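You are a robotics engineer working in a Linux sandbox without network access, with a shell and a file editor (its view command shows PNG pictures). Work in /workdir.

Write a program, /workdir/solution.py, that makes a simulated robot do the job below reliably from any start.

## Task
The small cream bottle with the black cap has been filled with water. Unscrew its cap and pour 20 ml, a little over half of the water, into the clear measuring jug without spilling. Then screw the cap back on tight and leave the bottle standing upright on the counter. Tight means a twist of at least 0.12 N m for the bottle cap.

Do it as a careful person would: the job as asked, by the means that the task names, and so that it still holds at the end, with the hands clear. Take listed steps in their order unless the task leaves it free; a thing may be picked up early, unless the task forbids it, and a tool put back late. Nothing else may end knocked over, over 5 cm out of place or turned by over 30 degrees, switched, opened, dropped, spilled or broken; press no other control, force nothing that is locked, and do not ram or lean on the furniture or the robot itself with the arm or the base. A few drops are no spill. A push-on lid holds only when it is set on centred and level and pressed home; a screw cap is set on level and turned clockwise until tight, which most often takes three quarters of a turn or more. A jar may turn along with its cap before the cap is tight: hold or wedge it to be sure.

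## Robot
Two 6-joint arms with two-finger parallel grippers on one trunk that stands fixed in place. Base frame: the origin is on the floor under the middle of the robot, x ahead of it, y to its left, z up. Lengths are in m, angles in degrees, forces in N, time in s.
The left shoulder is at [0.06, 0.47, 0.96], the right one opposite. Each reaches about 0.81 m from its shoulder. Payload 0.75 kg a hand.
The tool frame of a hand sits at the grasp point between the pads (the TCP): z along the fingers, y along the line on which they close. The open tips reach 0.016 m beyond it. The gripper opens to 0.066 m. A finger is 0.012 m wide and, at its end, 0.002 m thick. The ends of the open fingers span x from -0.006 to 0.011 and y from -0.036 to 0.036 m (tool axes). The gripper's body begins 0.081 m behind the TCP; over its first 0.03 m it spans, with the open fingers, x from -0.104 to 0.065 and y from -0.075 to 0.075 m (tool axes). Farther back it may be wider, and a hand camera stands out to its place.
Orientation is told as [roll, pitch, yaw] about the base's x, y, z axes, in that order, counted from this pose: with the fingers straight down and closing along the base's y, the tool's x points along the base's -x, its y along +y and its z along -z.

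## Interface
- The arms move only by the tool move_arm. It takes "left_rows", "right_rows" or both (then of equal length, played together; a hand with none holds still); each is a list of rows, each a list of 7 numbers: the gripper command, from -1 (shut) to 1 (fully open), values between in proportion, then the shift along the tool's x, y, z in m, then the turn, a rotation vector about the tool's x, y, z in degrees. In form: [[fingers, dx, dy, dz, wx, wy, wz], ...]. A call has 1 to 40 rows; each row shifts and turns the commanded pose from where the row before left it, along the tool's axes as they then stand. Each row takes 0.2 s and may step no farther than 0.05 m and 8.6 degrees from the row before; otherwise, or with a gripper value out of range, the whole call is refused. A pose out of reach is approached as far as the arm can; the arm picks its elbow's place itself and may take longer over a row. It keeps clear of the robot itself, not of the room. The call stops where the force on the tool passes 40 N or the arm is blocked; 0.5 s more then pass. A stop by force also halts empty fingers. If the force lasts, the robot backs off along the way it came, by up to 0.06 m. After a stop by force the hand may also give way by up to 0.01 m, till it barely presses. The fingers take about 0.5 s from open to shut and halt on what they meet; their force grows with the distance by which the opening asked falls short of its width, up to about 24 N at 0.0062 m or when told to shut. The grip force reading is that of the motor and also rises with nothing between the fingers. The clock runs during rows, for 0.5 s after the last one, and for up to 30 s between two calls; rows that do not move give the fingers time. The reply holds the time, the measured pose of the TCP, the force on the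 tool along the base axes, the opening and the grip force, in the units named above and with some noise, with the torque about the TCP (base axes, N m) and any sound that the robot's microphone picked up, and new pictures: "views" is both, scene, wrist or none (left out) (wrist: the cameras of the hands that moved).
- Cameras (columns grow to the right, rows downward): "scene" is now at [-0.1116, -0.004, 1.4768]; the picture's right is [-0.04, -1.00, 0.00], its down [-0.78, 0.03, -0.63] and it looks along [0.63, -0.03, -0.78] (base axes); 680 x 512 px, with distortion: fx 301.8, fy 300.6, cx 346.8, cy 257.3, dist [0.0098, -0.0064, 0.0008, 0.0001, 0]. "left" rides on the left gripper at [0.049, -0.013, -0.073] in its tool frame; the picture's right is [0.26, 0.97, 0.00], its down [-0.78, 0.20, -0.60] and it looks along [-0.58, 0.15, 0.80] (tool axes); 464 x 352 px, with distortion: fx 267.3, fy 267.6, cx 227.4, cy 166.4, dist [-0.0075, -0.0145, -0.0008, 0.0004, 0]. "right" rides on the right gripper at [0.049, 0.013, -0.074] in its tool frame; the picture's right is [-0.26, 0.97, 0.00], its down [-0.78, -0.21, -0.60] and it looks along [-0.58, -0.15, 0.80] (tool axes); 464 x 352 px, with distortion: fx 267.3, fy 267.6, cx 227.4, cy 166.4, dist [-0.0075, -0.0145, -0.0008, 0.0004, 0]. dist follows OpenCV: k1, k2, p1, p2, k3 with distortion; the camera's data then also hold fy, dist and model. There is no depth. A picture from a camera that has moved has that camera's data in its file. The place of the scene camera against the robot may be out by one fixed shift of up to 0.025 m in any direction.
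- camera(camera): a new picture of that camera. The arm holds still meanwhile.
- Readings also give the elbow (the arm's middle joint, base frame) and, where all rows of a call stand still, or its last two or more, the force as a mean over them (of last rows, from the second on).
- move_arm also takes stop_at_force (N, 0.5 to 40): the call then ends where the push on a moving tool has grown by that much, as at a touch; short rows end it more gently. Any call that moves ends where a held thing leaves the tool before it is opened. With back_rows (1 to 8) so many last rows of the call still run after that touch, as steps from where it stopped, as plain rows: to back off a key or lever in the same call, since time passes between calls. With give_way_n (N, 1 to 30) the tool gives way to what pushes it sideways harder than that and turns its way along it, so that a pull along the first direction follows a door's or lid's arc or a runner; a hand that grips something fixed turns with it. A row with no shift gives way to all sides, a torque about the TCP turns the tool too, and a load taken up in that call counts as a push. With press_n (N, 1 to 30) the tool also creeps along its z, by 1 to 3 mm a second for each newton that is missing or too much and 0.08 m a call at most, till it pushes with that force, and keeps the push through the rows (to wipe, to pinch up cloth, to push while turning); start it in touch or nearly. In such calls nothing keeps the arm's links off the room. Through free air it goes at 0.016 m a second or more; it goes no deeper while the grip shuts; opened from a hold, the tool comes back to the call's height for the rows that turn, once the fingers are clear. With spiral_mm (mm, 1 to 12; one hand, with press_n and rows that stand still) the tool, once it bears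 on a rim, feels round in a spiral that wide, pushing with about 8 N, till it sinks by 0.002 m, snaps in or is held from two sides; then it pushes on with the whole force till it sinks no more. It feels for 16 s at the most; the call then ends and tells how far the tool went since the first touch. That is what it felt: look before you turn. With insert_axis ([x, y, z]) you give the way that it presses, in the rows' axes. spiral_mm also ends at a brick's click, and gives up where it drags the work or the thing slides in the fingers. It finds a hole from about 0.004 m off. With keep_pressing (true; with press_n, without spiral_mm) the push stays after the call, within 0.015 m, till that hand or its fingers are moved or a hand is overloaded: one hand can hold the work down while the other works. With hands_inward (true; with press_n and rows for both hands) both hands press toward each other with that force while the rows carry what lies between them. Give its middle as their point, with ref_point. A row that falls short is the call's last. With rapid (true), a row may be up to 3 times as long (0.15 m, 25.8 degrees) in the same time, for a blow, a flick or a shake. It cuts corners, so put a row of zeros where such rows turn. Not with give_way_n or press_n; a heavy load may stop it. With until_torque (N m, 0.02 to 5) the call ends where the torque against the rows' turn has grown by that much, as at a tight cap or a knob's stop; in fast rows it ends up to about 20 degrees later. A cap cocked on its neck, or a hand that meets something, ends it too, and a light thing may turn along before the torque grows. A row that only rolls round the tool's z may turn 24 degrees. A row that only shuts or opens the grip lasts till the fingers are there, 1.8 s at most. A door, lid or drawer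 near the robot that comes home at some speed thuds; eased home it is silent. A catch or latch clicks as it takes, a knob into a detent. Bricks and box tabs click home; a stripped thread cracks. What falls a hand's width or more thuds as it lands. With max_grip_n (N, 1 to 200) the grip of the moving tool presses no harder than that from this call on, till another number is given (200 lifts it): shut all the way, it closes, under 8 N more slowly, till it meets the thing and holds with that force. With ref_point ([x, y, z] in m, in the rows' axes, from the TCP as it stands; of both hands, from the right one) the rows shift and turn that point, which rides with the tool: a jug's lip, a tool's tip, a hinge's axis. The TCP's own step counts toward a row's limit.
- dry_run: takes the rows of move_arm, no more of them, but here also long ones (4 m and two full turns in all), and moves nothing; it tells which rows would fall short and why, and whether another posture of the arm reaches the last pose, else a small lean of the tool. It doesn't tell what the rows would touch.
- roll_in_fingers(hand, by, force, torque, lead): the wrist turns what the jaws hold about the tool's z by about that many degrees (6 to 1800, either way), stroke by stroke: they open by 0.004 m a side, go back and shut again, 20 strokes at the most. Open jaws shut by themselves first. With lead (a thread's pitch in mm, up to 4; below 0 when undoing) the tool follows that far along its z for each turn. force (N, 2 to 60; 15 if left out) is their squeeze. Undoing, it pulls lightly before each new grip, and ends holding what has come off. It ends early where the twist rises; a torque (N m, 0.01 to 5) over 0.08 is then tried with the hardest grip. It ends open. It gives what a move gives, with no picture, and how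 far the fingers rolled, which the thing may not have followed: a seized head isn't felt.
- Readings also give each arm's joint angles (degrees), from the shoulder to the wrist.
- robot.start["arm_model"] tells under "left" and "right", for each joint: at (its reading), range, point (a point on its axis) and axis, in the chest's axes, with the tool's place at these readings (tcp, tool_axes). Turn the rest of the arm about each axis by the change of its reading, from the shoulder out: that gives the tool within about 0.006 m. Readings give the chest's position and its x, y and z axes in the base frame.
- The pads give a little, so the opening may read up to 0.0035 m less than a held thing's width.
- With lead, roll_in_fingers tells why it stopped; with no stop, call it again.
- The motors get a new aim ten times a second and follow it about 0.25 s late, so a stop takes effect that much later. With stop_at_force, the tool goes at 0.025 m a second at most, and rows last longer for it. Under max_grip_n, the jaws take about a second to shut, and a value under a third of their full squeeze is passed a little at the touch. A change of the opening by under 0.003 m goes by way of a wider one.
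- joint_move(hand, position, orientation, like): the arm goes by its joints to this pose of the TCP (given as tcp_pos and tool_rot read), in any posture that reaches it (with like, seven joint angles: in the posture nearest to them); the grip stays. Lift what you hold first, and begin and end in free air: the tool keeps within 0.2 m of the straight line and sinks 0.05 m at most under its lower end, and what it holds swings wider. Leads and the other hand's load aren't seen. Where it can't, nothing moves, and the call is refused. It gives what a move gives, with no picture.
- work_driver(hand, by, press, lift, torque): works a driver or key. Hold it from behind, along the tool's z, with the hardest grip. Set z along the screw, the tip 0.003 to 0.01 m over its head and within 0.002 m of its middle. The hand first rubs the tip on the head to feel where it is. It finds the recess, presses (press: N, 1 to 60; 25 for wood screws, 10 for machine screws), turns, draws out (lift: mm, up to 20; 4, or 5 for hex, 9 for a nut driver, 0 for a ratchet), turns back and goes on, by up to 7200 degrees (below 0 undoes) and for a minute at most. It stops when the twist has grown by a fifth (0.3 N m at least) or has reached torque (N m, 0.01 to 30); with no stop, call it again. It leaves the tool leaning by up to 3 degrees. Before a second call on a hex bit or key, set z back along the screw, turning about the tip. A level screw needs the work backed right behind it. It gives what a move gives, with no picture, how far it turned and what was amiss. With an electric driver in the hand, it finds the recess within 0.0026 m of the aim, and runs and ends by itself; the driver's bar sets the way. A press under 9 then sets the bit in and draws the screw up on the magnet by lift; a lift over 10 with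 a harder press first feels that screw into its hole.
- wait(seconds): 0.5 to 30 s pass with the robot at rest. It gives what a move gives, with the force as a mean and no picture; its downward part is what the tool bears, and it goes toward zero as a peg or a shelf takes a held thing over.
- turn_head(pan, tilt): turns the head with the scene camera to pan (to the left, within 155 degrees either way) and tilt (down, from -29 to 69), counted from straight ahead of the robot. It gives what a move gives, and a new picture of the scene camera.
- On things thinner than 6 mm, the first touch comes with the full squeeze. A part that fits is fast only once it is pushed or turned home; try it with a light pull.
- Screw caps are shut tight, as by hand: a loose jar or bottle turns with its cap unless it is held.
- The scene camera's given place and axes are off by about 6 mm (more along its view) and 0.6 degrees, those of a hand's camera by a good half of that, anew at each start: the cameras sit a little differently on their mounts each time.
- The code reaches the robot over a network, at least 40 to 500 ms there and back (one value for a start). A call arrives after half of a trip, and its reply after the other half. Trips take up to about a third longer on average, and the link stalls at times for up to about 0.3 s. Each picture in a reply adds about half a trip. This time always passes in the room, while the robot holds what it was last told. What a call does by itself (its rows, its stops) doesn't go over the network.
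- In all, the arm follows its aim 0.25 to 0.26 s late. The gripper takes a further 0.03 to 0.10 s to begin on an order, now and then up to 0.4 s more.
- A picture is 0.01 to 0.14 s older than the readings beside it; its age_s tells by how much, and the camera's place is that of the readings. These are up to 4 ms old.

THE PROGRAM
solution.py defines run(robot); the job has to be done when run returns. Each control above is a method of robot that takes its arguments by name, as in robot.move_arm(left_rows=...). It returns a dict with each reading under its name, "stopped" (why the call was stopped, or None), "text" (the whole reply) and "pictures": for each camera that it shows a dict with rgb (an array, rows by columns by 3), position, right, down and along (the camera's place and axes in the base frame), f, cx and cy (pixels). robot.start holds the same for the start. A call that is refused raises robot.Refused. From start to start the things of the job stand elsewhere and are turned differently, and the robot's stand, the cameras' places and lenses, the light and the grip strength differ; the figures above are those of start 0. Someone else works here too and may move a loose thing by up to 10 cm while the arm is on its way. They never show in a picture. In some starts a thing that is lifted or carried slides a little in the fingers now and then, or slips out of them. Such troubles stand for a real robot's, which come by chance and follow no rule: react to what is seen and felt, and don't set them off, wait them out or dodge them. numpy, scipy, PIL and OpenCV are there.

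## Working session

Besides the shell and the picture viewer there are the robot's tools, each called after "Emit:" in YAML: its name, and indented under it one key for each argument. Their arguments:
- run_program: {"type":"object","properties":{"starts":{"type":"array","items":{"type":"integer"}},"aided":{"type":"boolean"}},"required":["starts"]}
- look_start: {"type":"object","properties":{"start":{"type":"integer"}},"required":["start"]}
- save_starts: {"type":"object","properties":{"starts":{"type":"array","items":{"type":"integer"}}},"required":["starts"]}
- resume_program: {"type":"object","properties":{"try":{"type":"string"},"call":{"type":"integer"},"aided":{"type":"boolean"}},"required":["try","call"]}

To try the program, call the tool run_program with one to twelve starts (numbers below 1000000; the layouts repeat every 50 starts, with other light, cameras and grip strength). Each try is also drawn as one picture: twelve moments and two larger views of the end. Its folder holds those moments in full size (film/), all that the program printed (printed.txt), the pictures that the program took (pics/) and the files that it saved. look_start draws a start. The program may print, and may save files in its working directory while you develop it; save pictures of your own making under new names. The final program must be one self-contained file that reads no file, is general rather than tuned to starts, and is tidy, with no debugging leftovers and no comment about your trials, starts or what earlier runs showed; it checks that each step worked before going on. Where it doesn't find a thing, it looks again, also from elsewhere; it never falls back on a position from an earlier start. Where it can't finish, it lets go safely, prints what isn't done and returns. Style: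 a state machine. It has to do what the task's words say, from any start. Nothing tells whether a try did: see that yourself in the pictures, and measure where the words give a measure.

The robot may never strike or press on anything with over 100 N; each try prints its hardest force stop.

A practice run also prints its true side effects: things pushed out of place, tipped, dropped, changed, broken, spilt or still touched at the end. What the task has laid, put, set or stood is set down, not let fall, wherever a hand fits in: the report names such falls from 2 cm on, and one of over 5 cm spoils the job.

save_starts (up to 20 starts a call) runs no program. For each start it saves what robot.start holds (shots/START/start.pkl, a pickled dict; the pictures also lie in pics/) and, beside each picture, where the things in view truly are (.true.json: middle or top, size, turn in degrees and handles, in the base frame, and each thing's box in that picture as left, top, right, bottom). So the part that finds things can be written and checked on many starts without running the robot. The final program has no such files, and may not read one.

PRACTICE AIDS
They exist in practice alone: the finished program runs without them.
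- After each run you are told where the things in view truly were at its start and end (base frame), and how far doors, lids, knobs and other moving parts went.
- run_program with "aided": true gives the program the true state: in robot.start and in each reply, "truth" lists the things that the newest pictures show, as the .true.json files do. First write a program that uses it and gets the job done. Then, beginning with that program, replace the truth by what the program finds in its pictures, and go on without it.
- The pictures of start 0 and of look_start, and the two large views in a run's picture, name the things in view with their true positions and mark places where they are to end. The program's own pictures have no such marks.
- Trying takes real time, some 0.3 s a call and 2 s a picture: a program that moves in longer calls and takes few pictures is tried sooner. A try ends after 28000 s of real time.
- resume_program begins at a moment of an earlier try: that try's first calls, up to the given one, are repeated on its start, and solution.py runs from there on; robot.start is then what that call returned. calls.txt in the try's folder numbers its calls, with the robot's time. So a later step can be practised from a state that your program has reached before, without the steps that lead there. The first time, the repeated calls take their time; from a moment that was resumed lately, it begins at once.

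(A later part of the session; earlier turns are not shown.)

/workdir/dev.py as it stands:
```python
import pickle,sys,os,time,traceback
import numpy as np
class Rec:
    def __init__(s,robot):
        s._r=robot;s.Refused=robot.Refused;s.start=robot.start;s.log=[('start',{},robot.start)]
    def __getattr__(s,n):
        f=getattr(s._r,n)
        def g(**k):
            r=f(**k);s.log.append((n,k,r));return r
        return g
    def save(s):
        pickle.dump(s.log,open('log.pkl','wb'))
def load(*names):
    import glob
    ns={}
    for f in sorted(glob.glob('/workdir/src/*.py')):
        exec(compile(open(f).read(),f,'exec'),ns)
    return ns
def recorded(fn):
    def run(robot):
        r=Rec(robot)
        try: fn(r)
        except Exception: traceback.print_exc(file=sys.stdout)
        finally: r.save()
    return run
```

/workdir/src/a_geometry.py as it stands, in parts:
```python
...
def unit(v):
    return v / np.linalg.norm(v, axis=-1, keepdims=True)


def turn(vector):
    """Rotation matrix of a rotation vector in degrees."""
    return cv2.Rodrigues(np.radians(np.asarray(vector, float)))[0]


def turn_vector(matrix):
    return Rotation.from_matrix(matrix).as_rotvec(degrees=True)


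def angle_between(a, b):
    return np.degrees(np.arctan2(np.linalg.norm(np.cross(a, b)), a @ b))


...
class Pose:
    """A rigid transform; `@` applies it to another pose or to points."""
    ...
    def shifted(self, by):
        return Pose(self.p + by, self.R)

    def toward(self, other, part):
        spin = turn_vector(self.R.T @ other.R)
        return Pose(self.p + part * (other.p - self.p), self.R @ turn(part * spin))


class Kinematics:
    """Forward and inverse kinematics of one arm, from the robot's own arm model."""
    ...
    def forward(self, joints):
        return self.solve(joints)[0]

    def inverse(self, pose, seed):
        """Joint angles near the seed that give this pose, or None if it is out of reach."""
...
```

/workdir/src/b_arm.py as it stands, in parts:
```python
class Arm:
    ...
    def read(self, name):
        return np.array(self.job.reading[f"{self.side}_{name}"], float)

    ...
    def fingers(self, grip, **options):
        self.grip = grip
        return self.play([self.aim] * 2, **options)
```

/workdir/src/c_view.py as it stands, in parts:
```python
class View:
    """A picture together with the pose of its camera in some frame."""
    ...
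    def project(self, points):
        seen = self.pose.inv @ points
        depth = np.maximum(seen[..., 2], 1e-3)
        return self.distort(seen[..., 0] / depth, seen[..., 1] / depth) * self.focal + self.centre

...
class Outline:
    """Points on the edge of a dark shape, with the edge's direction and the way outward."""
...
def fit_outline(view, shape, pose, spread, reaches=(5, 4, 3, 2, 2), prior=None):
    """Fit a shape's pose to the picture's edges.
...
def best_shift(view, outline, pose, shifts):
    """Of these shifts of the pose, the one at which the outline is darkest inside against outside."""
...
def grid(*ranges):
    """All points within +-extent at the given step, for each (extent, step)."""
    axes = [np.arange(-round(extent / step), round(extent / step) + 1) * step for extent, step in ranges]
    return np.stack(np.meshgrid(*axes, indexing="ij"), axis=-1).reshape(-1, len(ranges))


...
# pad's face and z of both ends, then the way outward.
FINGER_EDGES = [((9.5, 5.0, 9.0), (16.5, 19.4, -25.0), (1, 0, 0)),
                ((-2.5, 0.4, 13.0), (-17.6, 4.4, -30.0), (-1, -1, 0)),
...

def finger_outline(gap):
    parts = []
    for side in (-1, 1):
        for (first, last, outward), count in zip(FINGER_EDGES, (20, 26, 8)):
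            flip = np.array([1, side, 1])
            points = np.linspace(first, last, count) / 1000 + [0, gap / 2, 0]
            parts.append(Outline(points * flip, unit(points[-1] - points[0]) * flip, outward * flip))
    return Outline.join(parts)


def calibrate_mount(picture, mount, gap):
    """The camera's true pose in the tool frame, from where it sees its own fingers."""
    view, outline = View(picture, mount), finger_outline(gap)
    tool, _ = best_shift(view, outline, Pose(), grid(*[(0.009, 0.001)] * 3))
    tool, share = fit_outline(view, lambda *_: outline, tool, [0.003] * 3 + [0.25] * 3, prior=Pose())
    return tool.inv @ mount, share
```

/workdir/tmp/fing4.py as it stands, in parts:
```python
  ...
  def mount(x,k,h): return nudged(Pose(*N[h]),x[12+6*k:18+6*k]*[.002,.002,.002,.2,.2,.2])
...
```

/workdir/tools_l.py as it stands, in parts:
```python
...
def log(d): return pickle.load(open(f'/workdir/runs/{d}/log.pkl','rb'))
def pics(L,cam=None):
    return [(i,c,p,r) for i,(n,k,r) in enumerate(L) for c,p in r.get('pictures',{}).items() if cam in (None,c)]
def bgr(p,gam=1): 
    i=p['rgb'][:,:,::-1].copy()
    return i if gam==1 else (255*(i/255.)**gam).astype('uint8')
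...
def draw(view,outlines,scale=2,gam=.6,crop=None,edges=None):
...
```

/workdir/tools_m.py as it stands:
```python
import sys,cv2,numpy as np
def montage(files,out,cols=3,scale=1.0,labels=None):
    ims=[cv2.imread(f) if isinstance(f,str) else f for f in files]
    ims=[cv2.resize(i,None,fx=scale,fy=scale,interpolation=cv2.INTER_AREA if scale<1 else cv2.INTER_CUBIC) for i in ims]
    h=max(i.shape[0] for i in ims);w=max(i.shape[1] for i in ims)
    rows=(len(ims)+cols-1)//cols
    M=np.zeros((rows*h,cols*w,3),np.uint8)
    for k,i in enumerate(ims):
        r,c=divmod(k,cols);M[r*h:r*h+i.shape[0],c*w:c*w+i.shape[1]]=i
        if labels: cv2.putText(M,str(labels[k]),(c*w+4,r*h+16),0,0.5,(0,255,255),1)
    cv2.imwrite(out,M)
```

View /workdir/tmp/a.png

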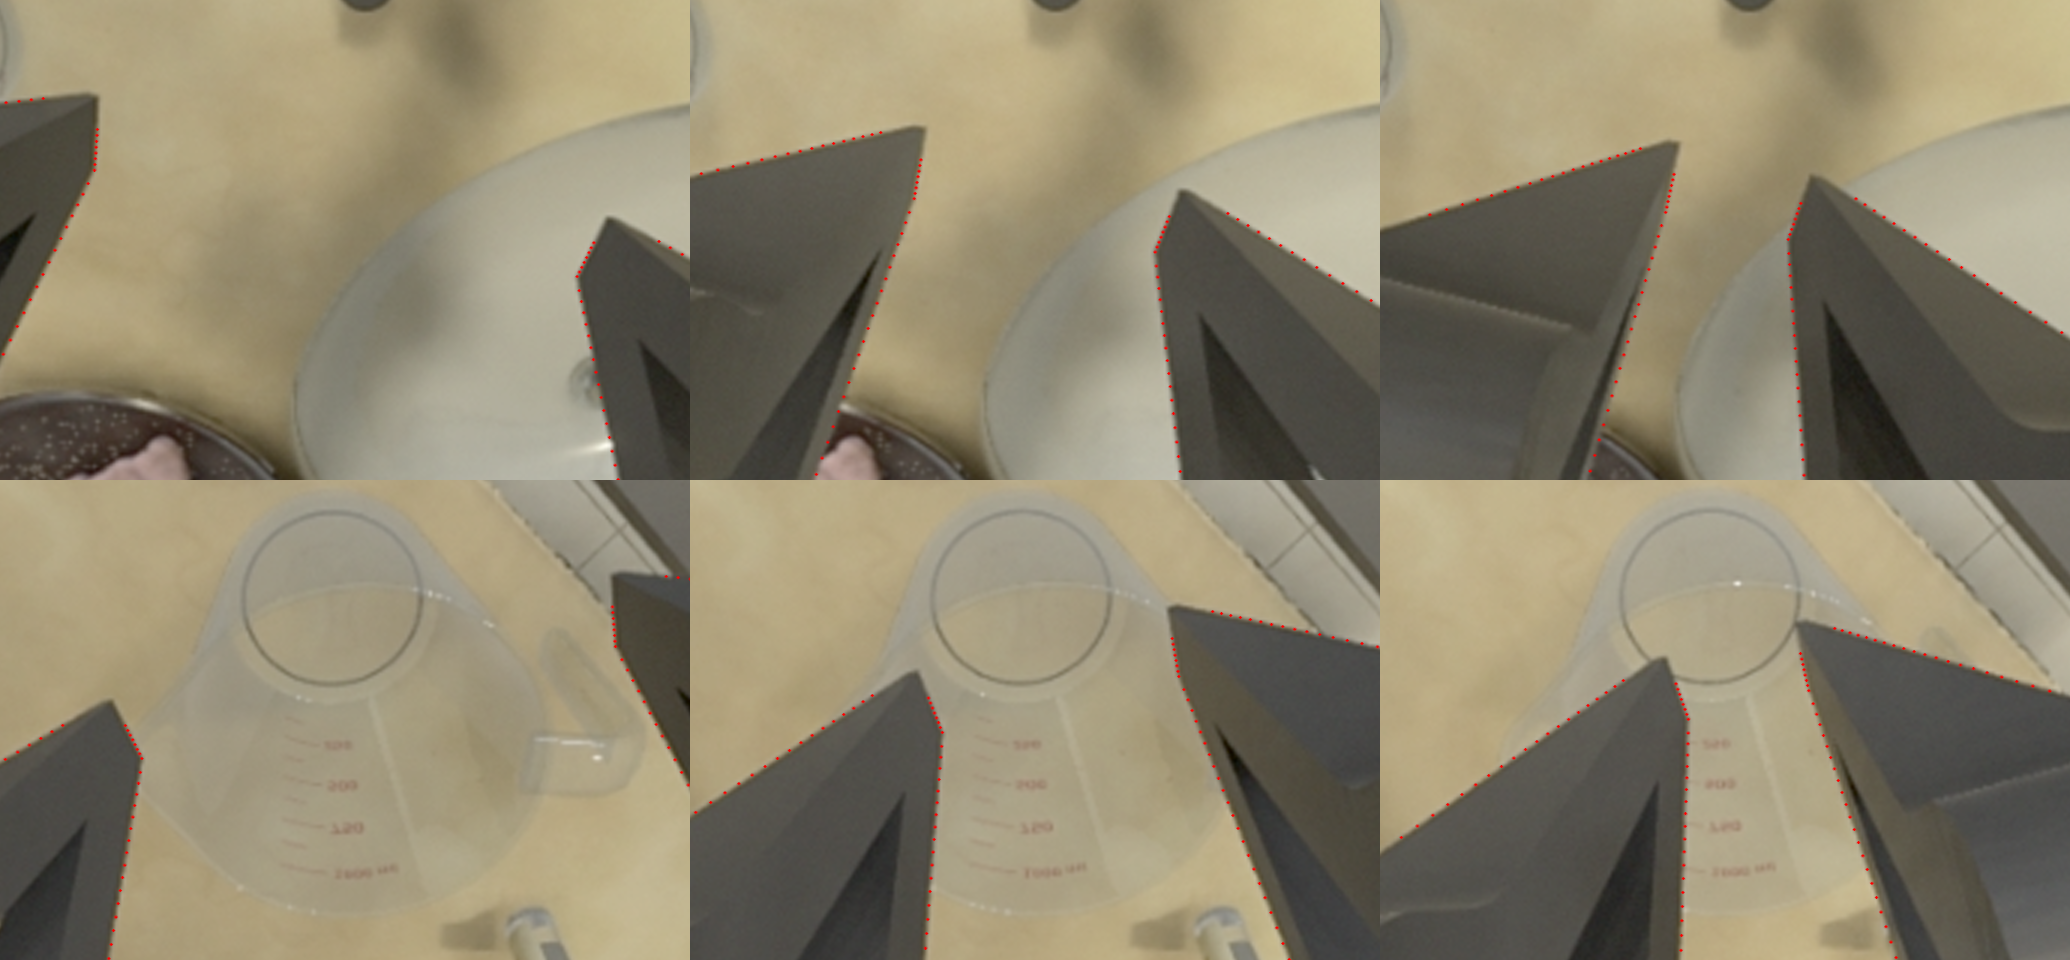

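```bash
cd /workdir; python3 - <<'E'
s=open('src/c_view.py').read()
a=s.index('FINGER_EDGES = ');b=s.index('def finger_outline')
s=s[:a]+'''FINGER_EDGES = [((9.8, 4.89, 9.0), (16.7, 19.36, -25.0), (1, 0, 0)),
                ((-1.96, 0.23, 13.0), (-17.47, 4.51, -30.0), (-1, -1, 0)),
                ((4.5, 0.07, 15.21), (-1.0, 0.0, 14.98), (0, -1, 1))]


'''+s[b:]
a=s.index('def calibrate_mount')
s=s[:a]+'''def calibrate_mount(picture, mount, gap):
    """The camera's true pose in the tool frame, from where it sees its own fingers."""
    view, outline = View(picture, Pose()), finger_outline(gap)
    outline = Outline(mount.inv @ outline.points, outline.along @ mount.R, outline.outward @ mount.R)
    shift, _ = best_shift(view, outline, Pose(), grid((0.008, 0.0008), (0.008, 0.0008), (0.014, 0.002)))
    shift, share = fit_outline(view, lambda *_: outline, shift, [0.002, 0.002, 0.004, 0.2, 0.2, 0.3], prior=Pose())
    return mount @ shift.inv, share
'''
open('src/c_view.py','w').write(s)
E
cat > src/d_shapes.py <<'E'


def circles(profile, count=48):
    """Points on circles about the z axis, one circle for each (radius, height) in mm."""
    angle = np.linspace(0, 2 * np.pi, count, endpoint=False)
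    return np.vstack([np.column_stack([r * np.cos(angle), r * np.sin(angle), np.full(count, z)])
                      for r, z in profile]) / 1000


def hull_outline(view, pose, points, count=90):
    """The silhouette of the convex solid spanned by these points."""
    pixels = view.project(pose @ points)
    corners = cv2.convexHull(pixels.astype(np.float32), returnPoints=False).ravel()
    corners = np.append(corners, corners[0])
    length = np.r_[0, np.cumsum(np.linalg.norm(np.diff(pixels[corners], axis=0), axis=1) + 1e-6)]
    at = np.interp(np.linspace(0, length[-1], count, endpoint=False), length, np.arange(len(length)))
    first, last = points[corners[at.astype(int)]], points[corners[at.astype(int) + 1]]
    edge = first + (at % 1)[:, None] * (last - first)
    return Outline(edge, unit(last - first), unit(edge - points.mean(axis=0)))
E
cat > tmp/cap1.py <<'E'
import sys,json;sys.path.insert(0,'/workdir')
from tools_l import *
globals().update(dev.load())
np.set_printoptions(precision=4,suppress=True,linewidth=200)
data,N=pickle.load(open('tmp/fd.pkl','rb'))
def P(f):
    p=json.load(open(f'runs/004_start0/pics/{f}.json'));p['rgb']=cv2.imread(f'runs/004_start0/pics/{f}.png')[:,:,::-1];return p
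M,sh=calibrate_mount(P('005_left'),Pose(*N['left']),.066);print(M.p,sh)
ims=[]
CAP=circles([(11,93),(12,92),(12,78.3)])-[0,0,.093];RING=circles([(11,74.3),(12,73.5),(11,72.7)])-[0,0,.093]
for f in ('047_left','051_left','052_left'):
    p=P(f);v=View(p);tool=v.pose@Pose(*N['left']).inv;v=View(p,tool@M)
    pose=Pose([.241,.228,.093+.8]);pts=np.vstack([CAP,RING]) if f=='047_left' else CAP
    shape=lambda v,q:hull_outline(v,q,pts)
    pose,sc=best_shift(v,shape(v,pose),pose,grid((.03,.001),(.03,.001),(.02,.004))@v.pose.R.T)
    pose,sh=fit_outline(v,shape,pose,[.01]*3+[10,10,.01],(5,4,3,3,2,2))
    print(f,pose.p,pose.axis,sc,sh)
    c=v.project(pose@np.array([0,0,-.02]))
    ims.append(draw(v,[(shape(v,pose),pose),(circles([(12,73.5),(15.5,60),(15.5,8)])-[0,0,.093],pose)],5,crop=(c[0]-65,c[1]-130,130,200)))
montage(ims,'tmp/a.png',3)
E
python3 tmp/cap1.py
```

```text
[ 0.0482 -0.0108 -0.0805] 1.0
047_left [0.2425 0.2372 0.8903] [ 0.0896 -0.0219  0.9957] 0.4360872 0.9888888888888889
051_left [0.2617 0.2071 0.9034] [ 0.0264 -0.0767  0.9967] 0.4172387 0.8777777777777778
052_left [0.2537 0.2266 0.9008] [-0.0087  0.0097  0.9999] 0.4177184 0.8222222222222222
```

View /workdir/tmp/a.png

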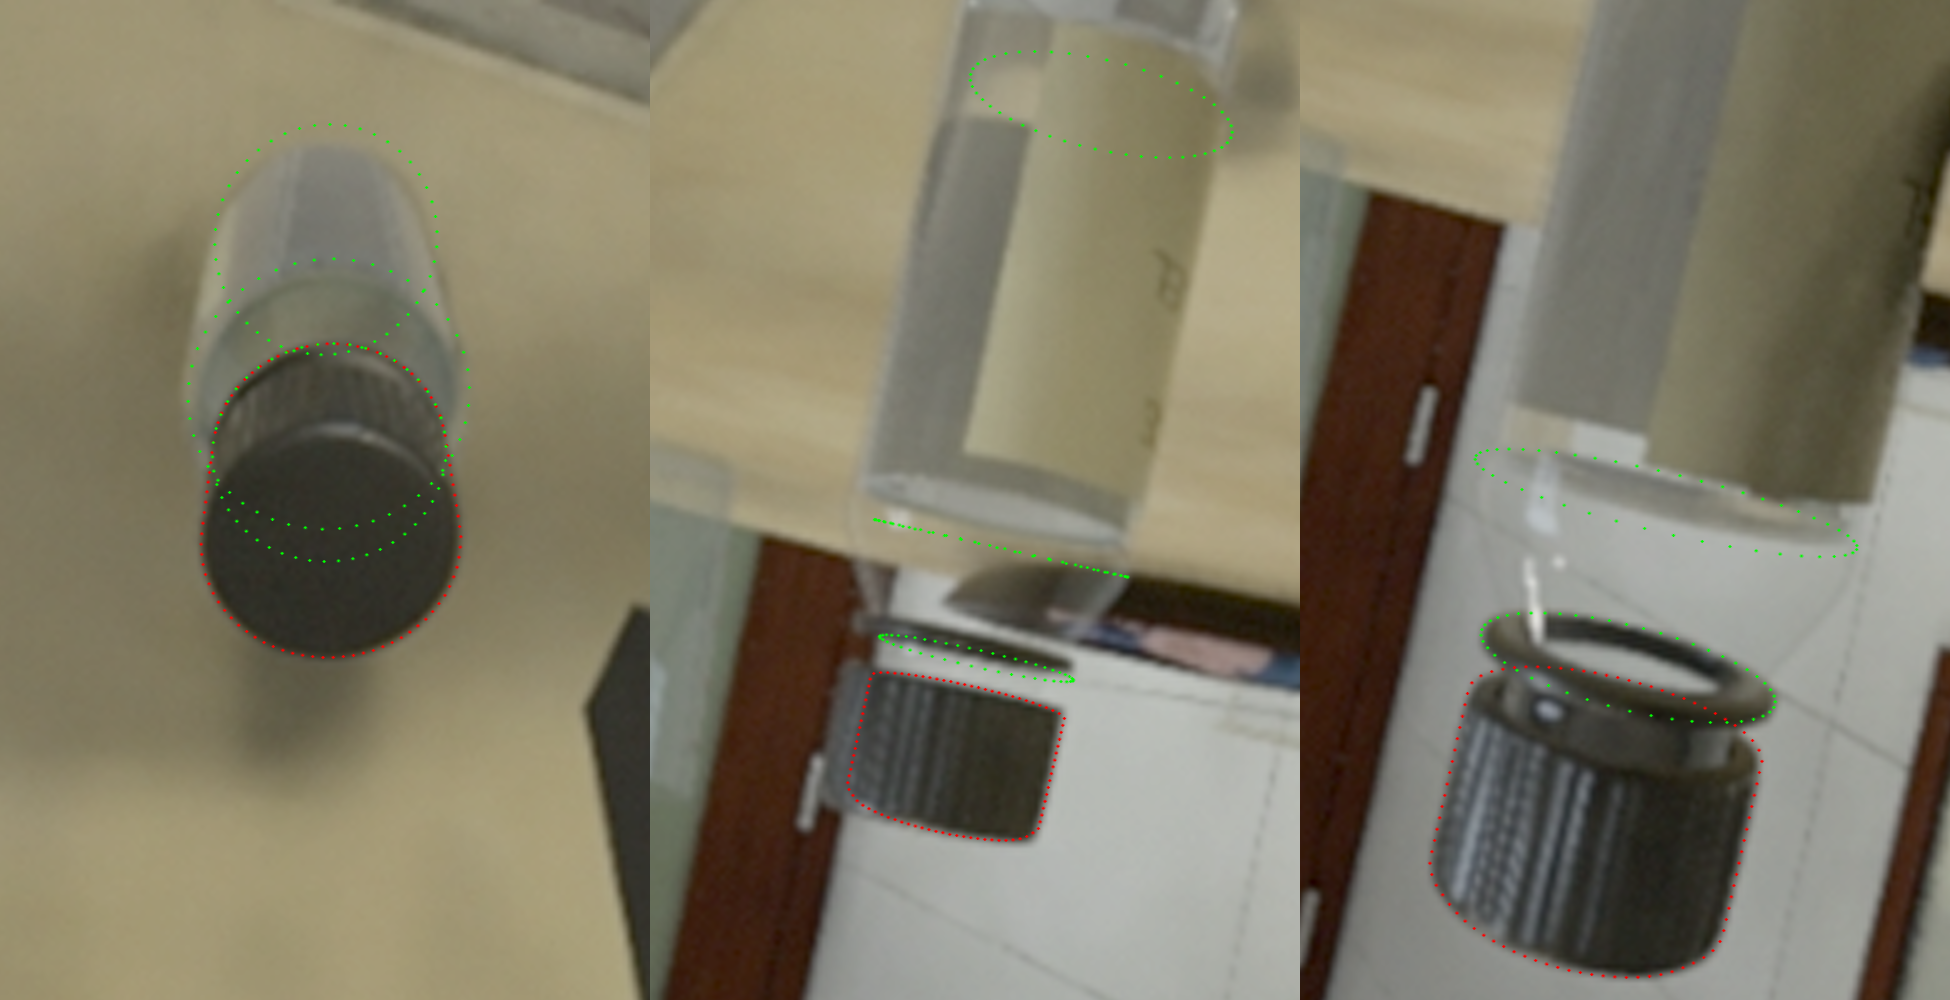

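```bash
cd /workdir; cat > src/b_arm.py <<'E'


class Arm:
    """One arm: keeps track of the commanded pose and turns goals into rows."""

    # How far each joint trails its command (degrees), and its sag.
    FRICTION = np.array([0.17, 0.65, 0.5, 0.22, 0.28, 0.3])
    SAG = np.array([0.0, -0.2, -0.3, 0.0, 0.1, 0.0])
    CLOSE_ENOUGH = np.array([0.08, 0.08, 0.1, 0.2, 0.15, 0.3])

    def __init__(self, job, side):
        self.job, self.side = job, side
        start = job.reading
        chest = Pose(start["chest position"], np.array(start["chest axes"]).T)
        self.kin = Kinematics(start["arm_model"][side], chest)
        self.aim = self.pose
        self.grip = 1.0
        self.given_mount = self.pose.inv @ View(start["pictures"][side]).pose
        self.mount = self.given_mount

    def read(self, name):
        return np.array(self.job.reading[f"{self.side}_{name}"], float)

    @property
    def pose(self):
        R = Rotation.from_euler("xyz", self.read("tool_rot"), degrees=True).as_matrix()
        return Pose(self.read("tcp_pos"), R @ FINGERS_DOWN)

    @property
    def joints(self):
        return self.read("joint angles")[Kinematics.JOINTS]

    @property
    def gap(self):
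        return float(self.read("finger_gap"))

    def look(self):
        """A new picture of the hand's camera, placed in the tool frame."""
        return View(self.job.call("camera", camera=self.side)["pictures"][self.side], self.mount)

    def facing(self, point, lean, roll=0.0):
        """A tool pose in the arm's own plane: leaning out from straight down, rolled about its z."""
        out = point - self.kin.shoulder
        yaw = np.degrees(np.arctan2(out[1], out[0]))
        return Pose(point, turn(yaw * Z) @ turn(-lean * Y) @ FINGERS_DOWN @ turn(roll * Z))

    def posture(self, pose):
        """The elbow-up joint angles for a pose, with the forearm near its plane, or None."""
        wrist = pose.p - 0.2 * pose.axis - self.kin.shoulder
        heading = np.degrees(np.arctan2(wrist[1], wrist[0]))
        plain = self.facing(pose.p, angle_between(pose.axis, -Z))
        roll = turn_vector(plain.R.T @ pose.R)[2]
        sign = self.kin.axes[0, 2]
        lean = angle_between(pose.axis, -Z)
        for seed_roll in (roll, -roll):
            joints = self.kin.inverse(pose, [sign * heading, 10, 90, 0, 80 - 1.2 * lean, -sign * seed_roll])
            if joints is not None and abs(joints[3]) < 80:
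                return joints
        return None

    def play(self, poses, **options):
        rows = []
        for pose in poses:
            step = self.aim.inv @ pose
            rows.append([self.grip, *step.p.tolist(), *turn_vector(step.R).tolist()])
            self.aim = pose
        for i in range(0, len(rows), 40):
            reply = self.job.call("move_arm", **{self.side + "_rows": rows[i:i + 40]}, **options)
            if reply["stopped"]:
                self.aim = self.pose
                break
        return reply

    def follow(self, path, step, spin, **options):
        """Move along path(0..1), easing in and out, in rows of at most this step and spin."""
        samples = [path(part) for part in np.linspace(0, 1, 13)]
        moves = [a.inv @ b for a, b in zip(samples, samples[1:])]
        need = 12 * max(max(np.linalg.norm(m.p) / step, np.linalg.norm(turn_vector(m.R)) / spin) for m in moves)
        count = int(np.ceil(need)) + (3 if need > 2 else 1)
        speed = np.minimum(np.minimum(np.arange(count), np.arange(count)[::-1]) + 1, 3)
        poses = [path(part) for part in np.cumsum(speed) / speed.sum()]
        return self.play(poses + poses[-1:], **options)

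    def line(self, goal, step=0.02, spin=6, **options):
        start = self.aim
        return self.follow(lambda part: start.toward(goal, part), step, spin, **options)

    def sweep(self, goal, step=0.04, spin=7.5, **options):
        """Go to a far pose by even motion of all joints."""
        first, last = self.kin.inverse(self.aim, self.joints), self.posture(goal)
        return self.follow(lambda part: self.kin.forward(first + part * (last - first)), step, spin, **options)

    def settle(self, goal, within=0.001, tries=4, step=0.012):
        """Bring the measured pose to a near goal, leading each joint by its friction."""
        for attempt in range(tries):
            miss = self.pose.inv @ goal
            if np.linalg.norm(miss.p) < within and np.linalg.norm(turn_vector(miss.R)) < 500 * within:
                return True
            now = self.kin.inverse(self.pose, self.joints)
            wanted, aimed = self.kin.inverse(goal, now), self.kin.inverse(self.aim, now)
            error, way = wanted - now, np.sign(wanted - now)
            lead = way * np.maximum(self.FRICTION, way * (aimed - now - self.SAG)) + self.SAG
            aimed = np.where(np.abs(error) > self.CLOSE_ENOUGH, wanted + lead, aimed)
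            self.line(self.kin.forward(aimed), step)
        return False

    def fingers(self, grip, **options):
        self.grip = grip
        return self.play([self.aim] * 2, **options)
E
cat > exp.py <<'E'
import dev
globals().update(dev.load())
np.set_printoptions(precision=4,suppress=True,linewidth=200)
class Job:
    def __init__(s,robot):
        s.robot=robot;s.reading=dict(robot.start);s.L=Arm(s,'left');s.R=Arm(s,'right')
    def call(s,n,**k):
        r=getattr(s.robot,n)(**k);s.reading.update(r)
        r['aims']={a.side:(a.aim.p,a.aim.R) for a in (s.L,s.R)}
        r['mounts']={a.side:(a.mount.p,a.mount.R) for a in (s.L,s.R)}
        if r['stopped']: print(n,'STOP',r['stopped'])
        return r
    def truth(s): return {t['name']:t for t in s.reading['truth']}
    def say(s,tag):
        print(len(s.robot.log)-1,tag,*[f"{a.side[0]} {a.pose.p} {a.read('tool_rot')} F{a.read('ft_force')} T{a.read('torque')} gap {a.gap} {a.read('finger_force')}\n     " for a in (s.L,s.R)],[(t['name'][:8],t['centre'],t.get('tilt'),t.get('yaw'),{k:v for k,v in t.items() if k not in ('name','centre','size','yaw','tilt','foot_top_z','handles','box')}) for t in s.reading.get('truth',[]) if 'bottle' in t['name'] or 'jug' in t['name']])
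CAP=circles([(11,93),(12,92),(12,78.3)])-[0,0,.093];RING=circles([(11,74.3),(12,73.5),(11,72.7)])-[0,0,.093]
def seecap(A,guess,wide=.03):
    v=A.look();pts=np.vstack([CAP,RING]);shape=lambda v,q:hull_outline(v,q,pts);pose=A.pose.inv@guess
    pose,sc=best_shift(v,shape(v,pose),pose,grid((wide,.001),(wide,.001),(wide*.7,.004))@v.pose.R.T)
    pose,sh=fit_outline(v,shape,pose,[.01]*3+[3,3,.01],(5,4,3,3,2,2));print('cap in tool',pose.p,pose.axis,sc,sh)
    return A.pose@pose
E
cat > solution.py <<'E'
import sys;sys.path.insert(0,'/workdir')
from exp import *
@dev.recorded
def run(robot):
    j=Job(robot);L,R=j.L,j.R
    T=j.truth();cap=Pose(np.array(T['bottle cap']['centre'])+[0,0,.0075])
    for A in (L,R):
        A.mount,sh=calibrate_mount(robot.start['pictures'][A.side],A.given_mount,.066);print(A.given_mount.p,A.mount.p,sh)
    R.sweep(R.facing(np.array([.25,-.47,1.15]),0))
    L.sweep(L.facing(cap.p+[0,0,.08],0))
    cap=seecap(L,cap)
    print(L.settle(L.facing(cap.p+[0,0,.03],0)))
    cap=seecap(L,cap,.008)
    L.grip=.4
    print(L.settle(L.facing(cap.p+[0,0,.002],0)));j.say('at cap')
    L.look()
    L.fingers(-1);j.say('gripped');L.look()
    L.line(L.aim.shifted([0,0,.05]))
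    H=np.array([.3,.17,1.09])
    L.sweep(L.facing(H,0));j.say('H');L.look()
    g=R.facing(H-[0,0,.06],90)
    R.sweep(g.shifted(-.09*g.axis));R.look();j.say('standoff')
    R.settle(g.shifted(-.045*g.axis));R.look();L.look();j.call('turn_head',pan=10,tilt=45);j.say('standoff')
E
```

```text
(no output)
```

Emit:
run_program:
  starts: [7,2]
  aided: true

```text
start 7: the program ran to its end; ended at 30 s after 21 calls; force stops 0; side effects: gel/cap is still touched; picture: runs/006_start7/film.png
truly, at the start (base frame, m): shower gel bottle middle [0.363, 0.174, 0.845], turned 95.0 degrees; measuring jug middle [0.285, -0.038, 0.872], turned 127.0 degrees; bottle cap middle [0.363, 0.174, 0.886], turned 95.0 degrees
truly, at the end (base frame, m): shower gel bottle middle [0.296, 0.169, 1.037], turned 86.0 degrees; measuring jug middle [0.285, -0.038, 0.872], turned 127.0 degrees; bottle cap middle [0.297, 0.169, 1.078], turned 86.0 degrees
[ 0.048  -0.0134 -0.074 ] [ 0.0507 -0.0138 -0.0779] 1.0
[ 0.0489  0.0125 -0.0742] [ 0.0494  0.0095 -0.0727] 0.638095238095238
cap in tool [-0.0015  0.009   0.0897] [-0.06   -0.0511 -0.9969] 0.38976848 0.9666666666666667
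True
cap in tool [ 0.0008 -0.004   0.0284] [-0.0552 -0.0541 -0.997 ] 0.4383336 0.9888888888888889
True
6 at cap l [0.3668 0.1748 0.8915] [  0.    0.1 -43.7] F[ 3.5 -2.3  5.7] T[ 0.23  0.31 -0.02] gap 0.0458 0.0
      r [ 0.2525 -0.4693  1.1481] [-0.2  0.4  0.1] F[ 6.6 -1.4  4.3] T[ 0.09 -0.05  0.06] gap 0.0663 0.1
      [('shower g', [0.363, 0.174, 0.845], 0, 95.0, {}), ('measurin', [0.285, -0.038, 0.872], 0, 127.0, {}), ('bottle c', [0.363, 0.174, 0.886], 0, 95.0, {})]
8 gripped l [0.3665 0.1749 0.891 ] [ -0.1   0.1 -43.7] F[ 5.1 -4.1  9.6] T[0.41 0.15 0.04] gap 0.0224 29.9
      r [ 0.2524 -0.4693  1.1481] [-0.2  0.4  0.1] F[ 6.1 -0.7  3.8] T[ 0.05 -0.05  0.06] gap 0.0663 0.1
      [('shower g', [0.363, 0.174, 0.845], 1, 95.0, {}), ('measurin', [0.285, -0.038, 0.872], 0, 127.0, {}), ('bottle c', [0.363, 0.175, 0.886], 1, 95.0, {})]
11 H l [0.3015 0.1687 1.0784] [  0.2   1.9 -51.1] F[ -0.4   1.3 -10.8] T[-0.33 -0.19  0.02] gap 0.0224 30.2
      r [ 0.2521 -0.4692  1.1482] [-0.2  0.3  0.1] F[ 5.3 -0.4  3.5] T[ 0.05 -0.06 -0.02] gap 0.0663 0.1
      [('shower g', [0.296, 0.17, 1.033], 1, 86.0, {}), ('measurin', [0.285, -0.038, 0.872], 0, 127.0, {}), ('bottle c', [0.297, 0.17, 1.074], 1, 86.0, {})]
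14 standoff l [0.3015 0.1682 1.0807] [  0.2   1.6 -51.2] F[ 1.5 -2.1 -6.2] T[-0.23 -0.12  0.04] gap 0.0224 30.3
      r [0.2707 0.0869 1.03  ] [-63.2 -89.  132.6] F[1.4 3.6 6.9] T[-0.41  0.21 -0.09] gap 0.0663 0.0
      [('shower g', [0.296, 0.169, 1.035], 1, 86.0, {}), ('measurin', [0.285, -0.038, 0.872], 0, 127.0, {}), ('bottle c', [0.297, 0.169, 1.076], 1, 86.0, {})]
21 standoff l [0.3015 0.1682 1.0829] [  0.2   1.3 -51.2] F[ 3.6 -3.6 -1.9] T[-0.17 -0.07  0.03] gap 0.0224 30.2
      r [0.2853 0.1283 1.0243] [-33.6 -89.4 102.8] F[ 6.2 12.9 -4.8] T[-0.32  0.09  0.04] gap 0.0663 0.0
      [('shower g', [0.296, 0.169, 1.037], 1, 86.0, {}), ('measurin', [0.285, -0.038, 0.872], 0, 127.0, {}), ('bottle c', [0.297, 0.169, 1.078], 1, 86.0, {})]

start 2: the program ran to its end; ended at 41 s after 24 calls; force stops 0; side effects: gel/cap is still touched; picture: runs/006_start2/film.png
truly, at the start (base frame, m): shower gel bottle middle [0.311, 0.356, 0.845], turned -132.0 degrees; measuring jug middle [0.398, -0.151, 0.872], turned 75.0 degrees; bottle cap middle [0.311, 0.356, 0.886], turned -132.0 degrees
truly, at the end (base frame, m): shower gel bottle middle [0.303, 0.168, 1.036], turned -156.0 degrees; measuring jug middle [0.398, -0.151, 0.872], turned 75.0 degrees; bottle cap middle [0.301, 0.167, 1.077], turned -156.0 degrees
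[ 0.0485 -0.0133 -0.0745] [ 0.0466 -0.0106 -0.0684] 0.9611650485436893
[ 0.0488  0.0126 -0.0742] [ 0.049   0.0122 -0.0756] 0.822429906542056
cap in tool [ 0.006  -0.0063  0.0856] [-0.0702  0.0725 -0.9949] 0.43298262 0.9444444444444444
True
cap in tool [-0.0015  0.0047  0.0282] [-0.0684  0.0801 -0.9944] 0.4927447 0.9888888888888889
False
9 at cap l [0.3098 0.3545 0.8973] [  0.   -0.4 -24.6] F[ 7.1 -1.5 -1.9] T[-0.14 -0.06  0.  ] gap 0.046 0.1
      r [ 0.2517 -0.4699  1.1479] [0.  0.3 0. ] F[ 4.5 -0.1  3. ] T[-0.08  0.07 -0.03] gap 0.0661 0.0
      [('shower g', [0.311, 0.356, 0.845], 0, -132.0, {}), ('measurin', [0.398, -0.151, 0.872], 0, 75.0, {}), ('bottle c', [0.311, 0.356, 0.886], 0, -132.0, {})]
11 gripped l [0.3095 0.3546 0.8972] [  0.   -0.4 -24.6] F[ 8.  -2.6  1.1] T[0.01 0.2  0.02] gap 0.0228 28.4
      r [ 0.2516 -0.4699  1.1479] [0.  0.3 0. ] F[3.4 0.5 3.3] T[-0.05  0.04 -0.05] gap 0.0661 0.0
      [('shower g', [0.311, 0.356, 0.845], 1, -132.0, {}), ('measurin', [0.398, -0.151, 0.872], 0, 75.0, {}), ('bottle c', [0.31, 0.355, 0.886], 1, -132.0, {})]
14 H l [0.2992 0.1724 1.0886] [  0.4   0.  -51.1] F[ -9.5  13.6 -10.5] T[-0.36 -0.11 -0.07] gap 0.0223 27.8
      r [ 0.2515 -0.4701  1.1482] [0.  0.3 0. ] F[3.9 0.4 2.1] T[-0.03 -0.02 -0.05] gap 0.0661 0.1
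      [('shower g', [0.302, 0.17, 1.035], 3, -156.0, {}), ('measurin', [0.398, -0.151, 0.872], 0, 75.0, {}), ('bottle c', [0.301, 0.168, 1.076], 3, -156.0, {})]
17 standoff l [0.2993 0.1716 1.0892] [  0.5  -0.1 -51.2] F[-5.7  7.6 -6.3] T[-0.23 -0.06 -0.03] gap 0.0223 27.9
      r [0.2703 0.0857 1.029 ] [-68.8 -89.4 138.3] F[1.8 3.  6.8] T[-0.46  0.17 -0.04] gap 0.0661 0.2
      [('shower g', [0.303, 0.169, 1.036], 3, -156.0, {}), ('measurin', [0.398, -0.151, 0.872], 0, 75.0, {}), ('bottle c', [0.301, 0.167, 1.076], 3, -156.0, {})]
24 standoff l [0.2994 0.171  1.0895] [  0.5  -0.1 -51.2] F[-4.   4.3 -2.8] T[-0.12  0.02 -0.04] gap 0.0222 27.8
      r [0.2842 0.1292 1.0296] [ 176.7  -89.9 -107.5] F[ 2.   2.4 -7.9] T[-0.01 -0.1   0.07] gap 0.0661 0.0
      [('shower g', [0.303, 0.168, 1.036], 3, -156.0, {}), ('measurin', [0.398, -0.151, 0.872], 0, 75.0, {}), ('bottle c', [0.301, 0.167, 1.077], 3, -156.0, {})]
```

```bash
cd /workdir; python3 -c "
from tools_l import *
P=[x for d in ('006_start7','006_start2') for x in pics(log(d))[5:]]
P=[x for k,x in enumerate(P) if k%7 not in (0,)]
montage([cv2.resize(bgr(p,.7),(464,352),interpolation=cv2.INTER_AREA) for i,c,p,r in P],'tmp/a.png',4,1.05,[f'{i} {c}' for i,c,p,r in P])
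"
```

```text
(no output)
```

View /workdir/tmp/a.png

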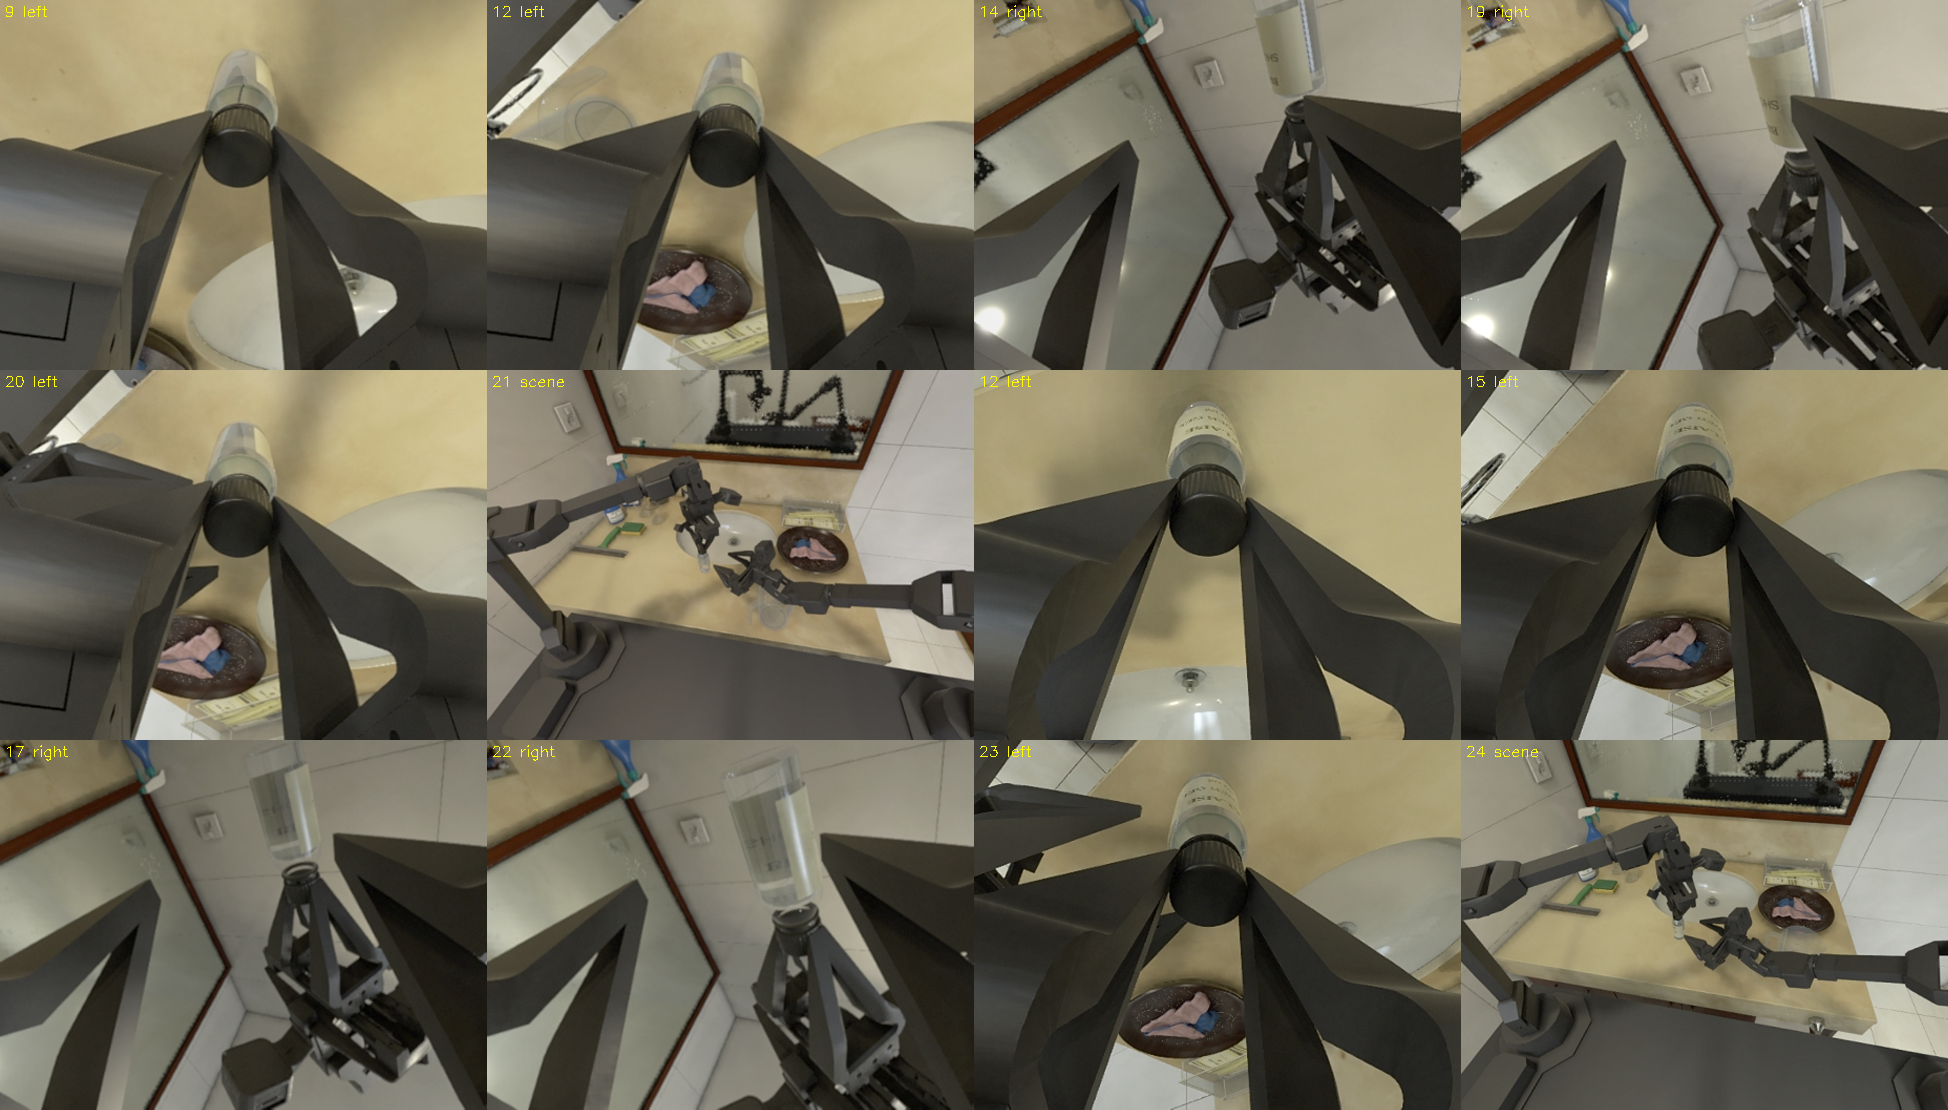

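```bash
cd /workdir; python3 -c "
from tools_l import *
a=log('006_start7');b=log('006_start2')
f=lambda L,i:bgr(L[i][2]['pictures']['right'],.55)[0:240,220:370]
montage([f(a,14),f(a,19),f(b,17),f(b,22)],'tmp/a.png',4,3.4)
"
```

```text
(no output)
```

View /workdir/tmp/a.png

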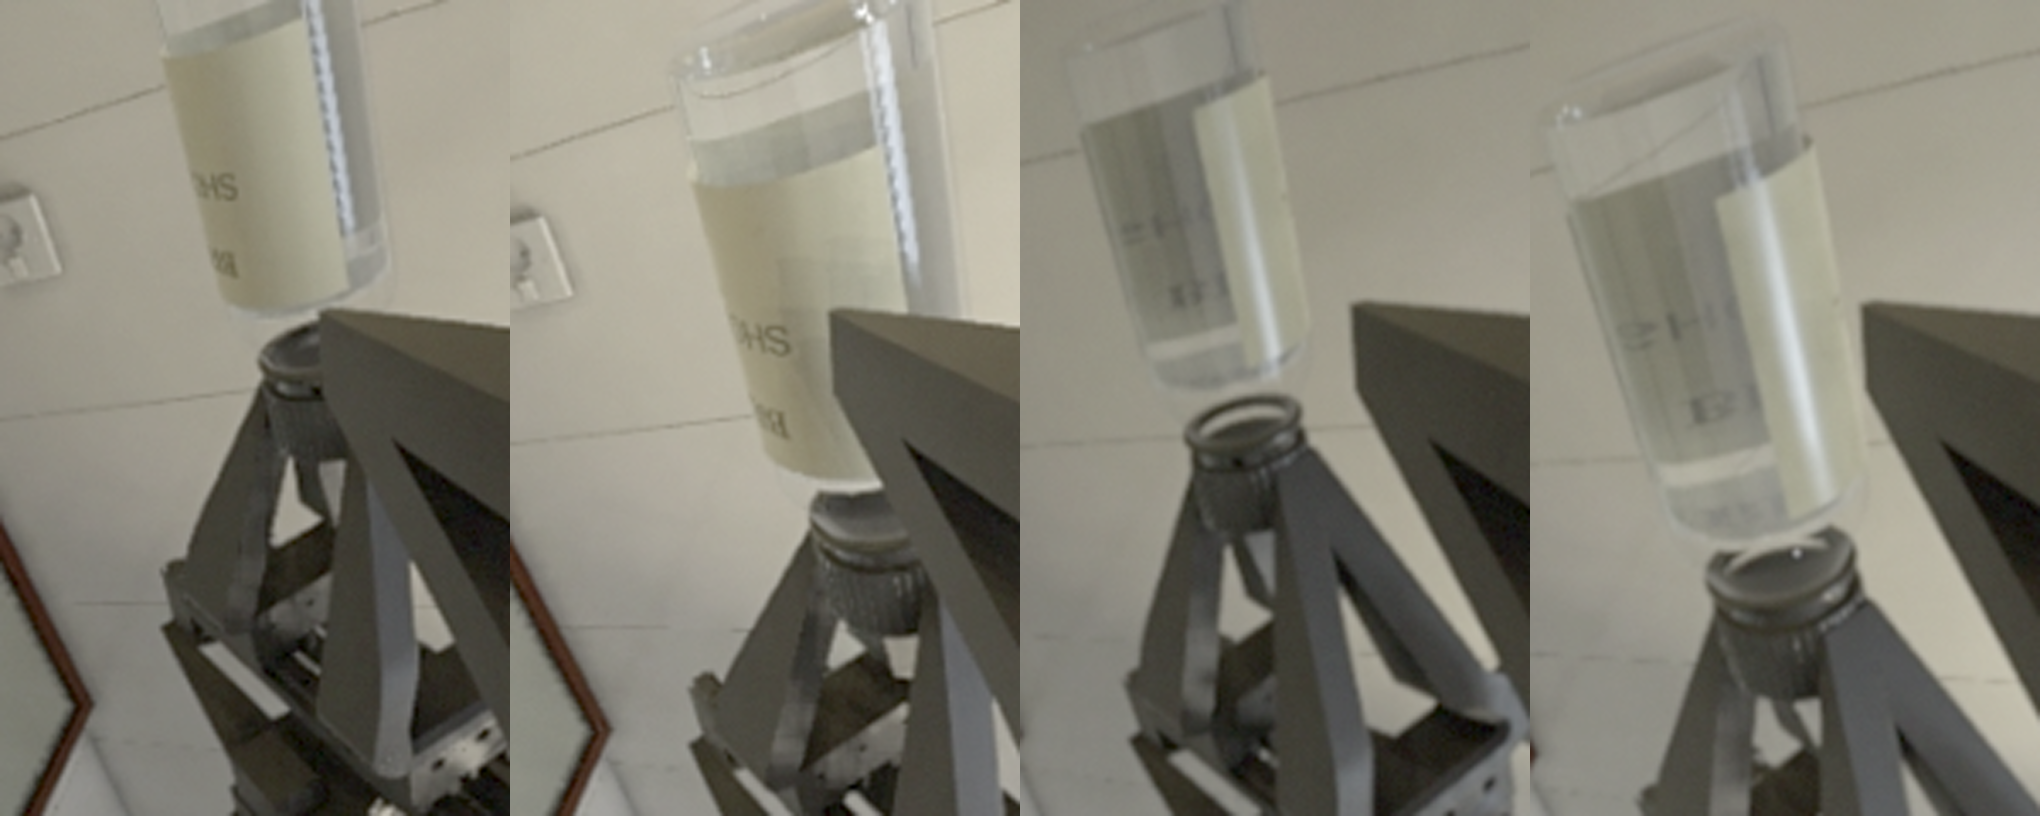

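```bash
cd /workdir; cat >> exp.py <<'E'
import pickle,sys
def resumed(robot,run,i):
    Lg=pickle.load(open(f'/workdir/runs/{run}/log.pkl','rb'))
    st=dict(Lg[0][2])
    for n,k,r in Lg[1:i+1]: st.update({a:b for a,b in r.items() if a!='pictures'})
    st['pictures']=Lg[0][2]['pictures']
    full=dict(robot.start);robot.start=Lg[0][2];j=Job(robot);j.reading=st;robot.log[:]=Lg[:i+1]
    for A in (j.L,j.R):
        A.aim=Pose(*st['aims'][A.side]);A.mount=Pose(*st['mounts'][A.side]);A.grip=1 if A.gap>.06 else -1
    return j
def quiet(): sys.stdout=open('out.txt','w',buffering=1)
E
cat > solution.py <<'E'
import sys;sys.path.insert(0,'/workdir')
from exp import *
@dev.recorded
def run(robot):
    quiet()
    j=resumed(robot,'006_start2',24);L,R=j.L,j.R
    v=View(robot.log[22][2]['pictures']['right'],R.mount)
    ring=R.pose@(v.pose.p+v.ray([293.5,166.])*.149);print('ring',ring,R.pose.inv@ring)
    g=R.facing(ring-[0,0,.073-.040],90)
    R.settle(g.shifted(-.08*g.axis+[0,0,.02]))
    h=L.aim
    for roll in (-120,-80,-40,0,40,80,120):
        L.line(h@Pose(R=turn(roll*Z)));R.look()
    L.line(h)
    R.settle(g.shifted(-.03*g.axis));R.look()
    R.settle(g);R.look();L.look();j.say('around')
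    R.fingers(-1);R.look();L.look();j.say('both')
    L.fingers(.3);L.look();j.say('released')
    L.line(h@Pose(R=turn(120*Z)));L.look()
    L.fingers(-1);j.say('regrip')
    for k in range(6):
        r=L.line(L.aim@Pose([0,0,-.0004],turn(-45*Z)));j.say('turn');print(r['text'][-300:] if k==0 else '')
    R.look();L.look()
    L.line(L.aim@Pose([0,0,-.01]));j.say('lift');R.look();L.look()
E
```

```text
(no output)
```

Emit:
resume_program:
  try: "runs/006_start2"
  call: 24
  aided: true

```text
start 2: the program ran to its end; ended at 133 s after 49 calls; force stops 0; side effects: gel is still touched; gel/cap is still touched; picture: runs/007_start2/film.png
truly, at the start (base frame, m): shower gel bottle middle [0.311, 0.356, 0.845], turned -132.0 degrees; measuring jug middle [0.398, -0.151, 0.872], turned 75.0 degrees; bottle cap middle [0.311, 0.356, 0.886], turned -132.0 degrees
truly, at the end (base frame, m): shower gel bottle middle [0.295, 0.168, 1.04], turned -158.0 degrees; measuring jug middle [0.398, -0.151, 0.872], turned 75.0 degrees; bottle cap middle [0.298, 0.172, 1.091], turned 113.0 degrees
```

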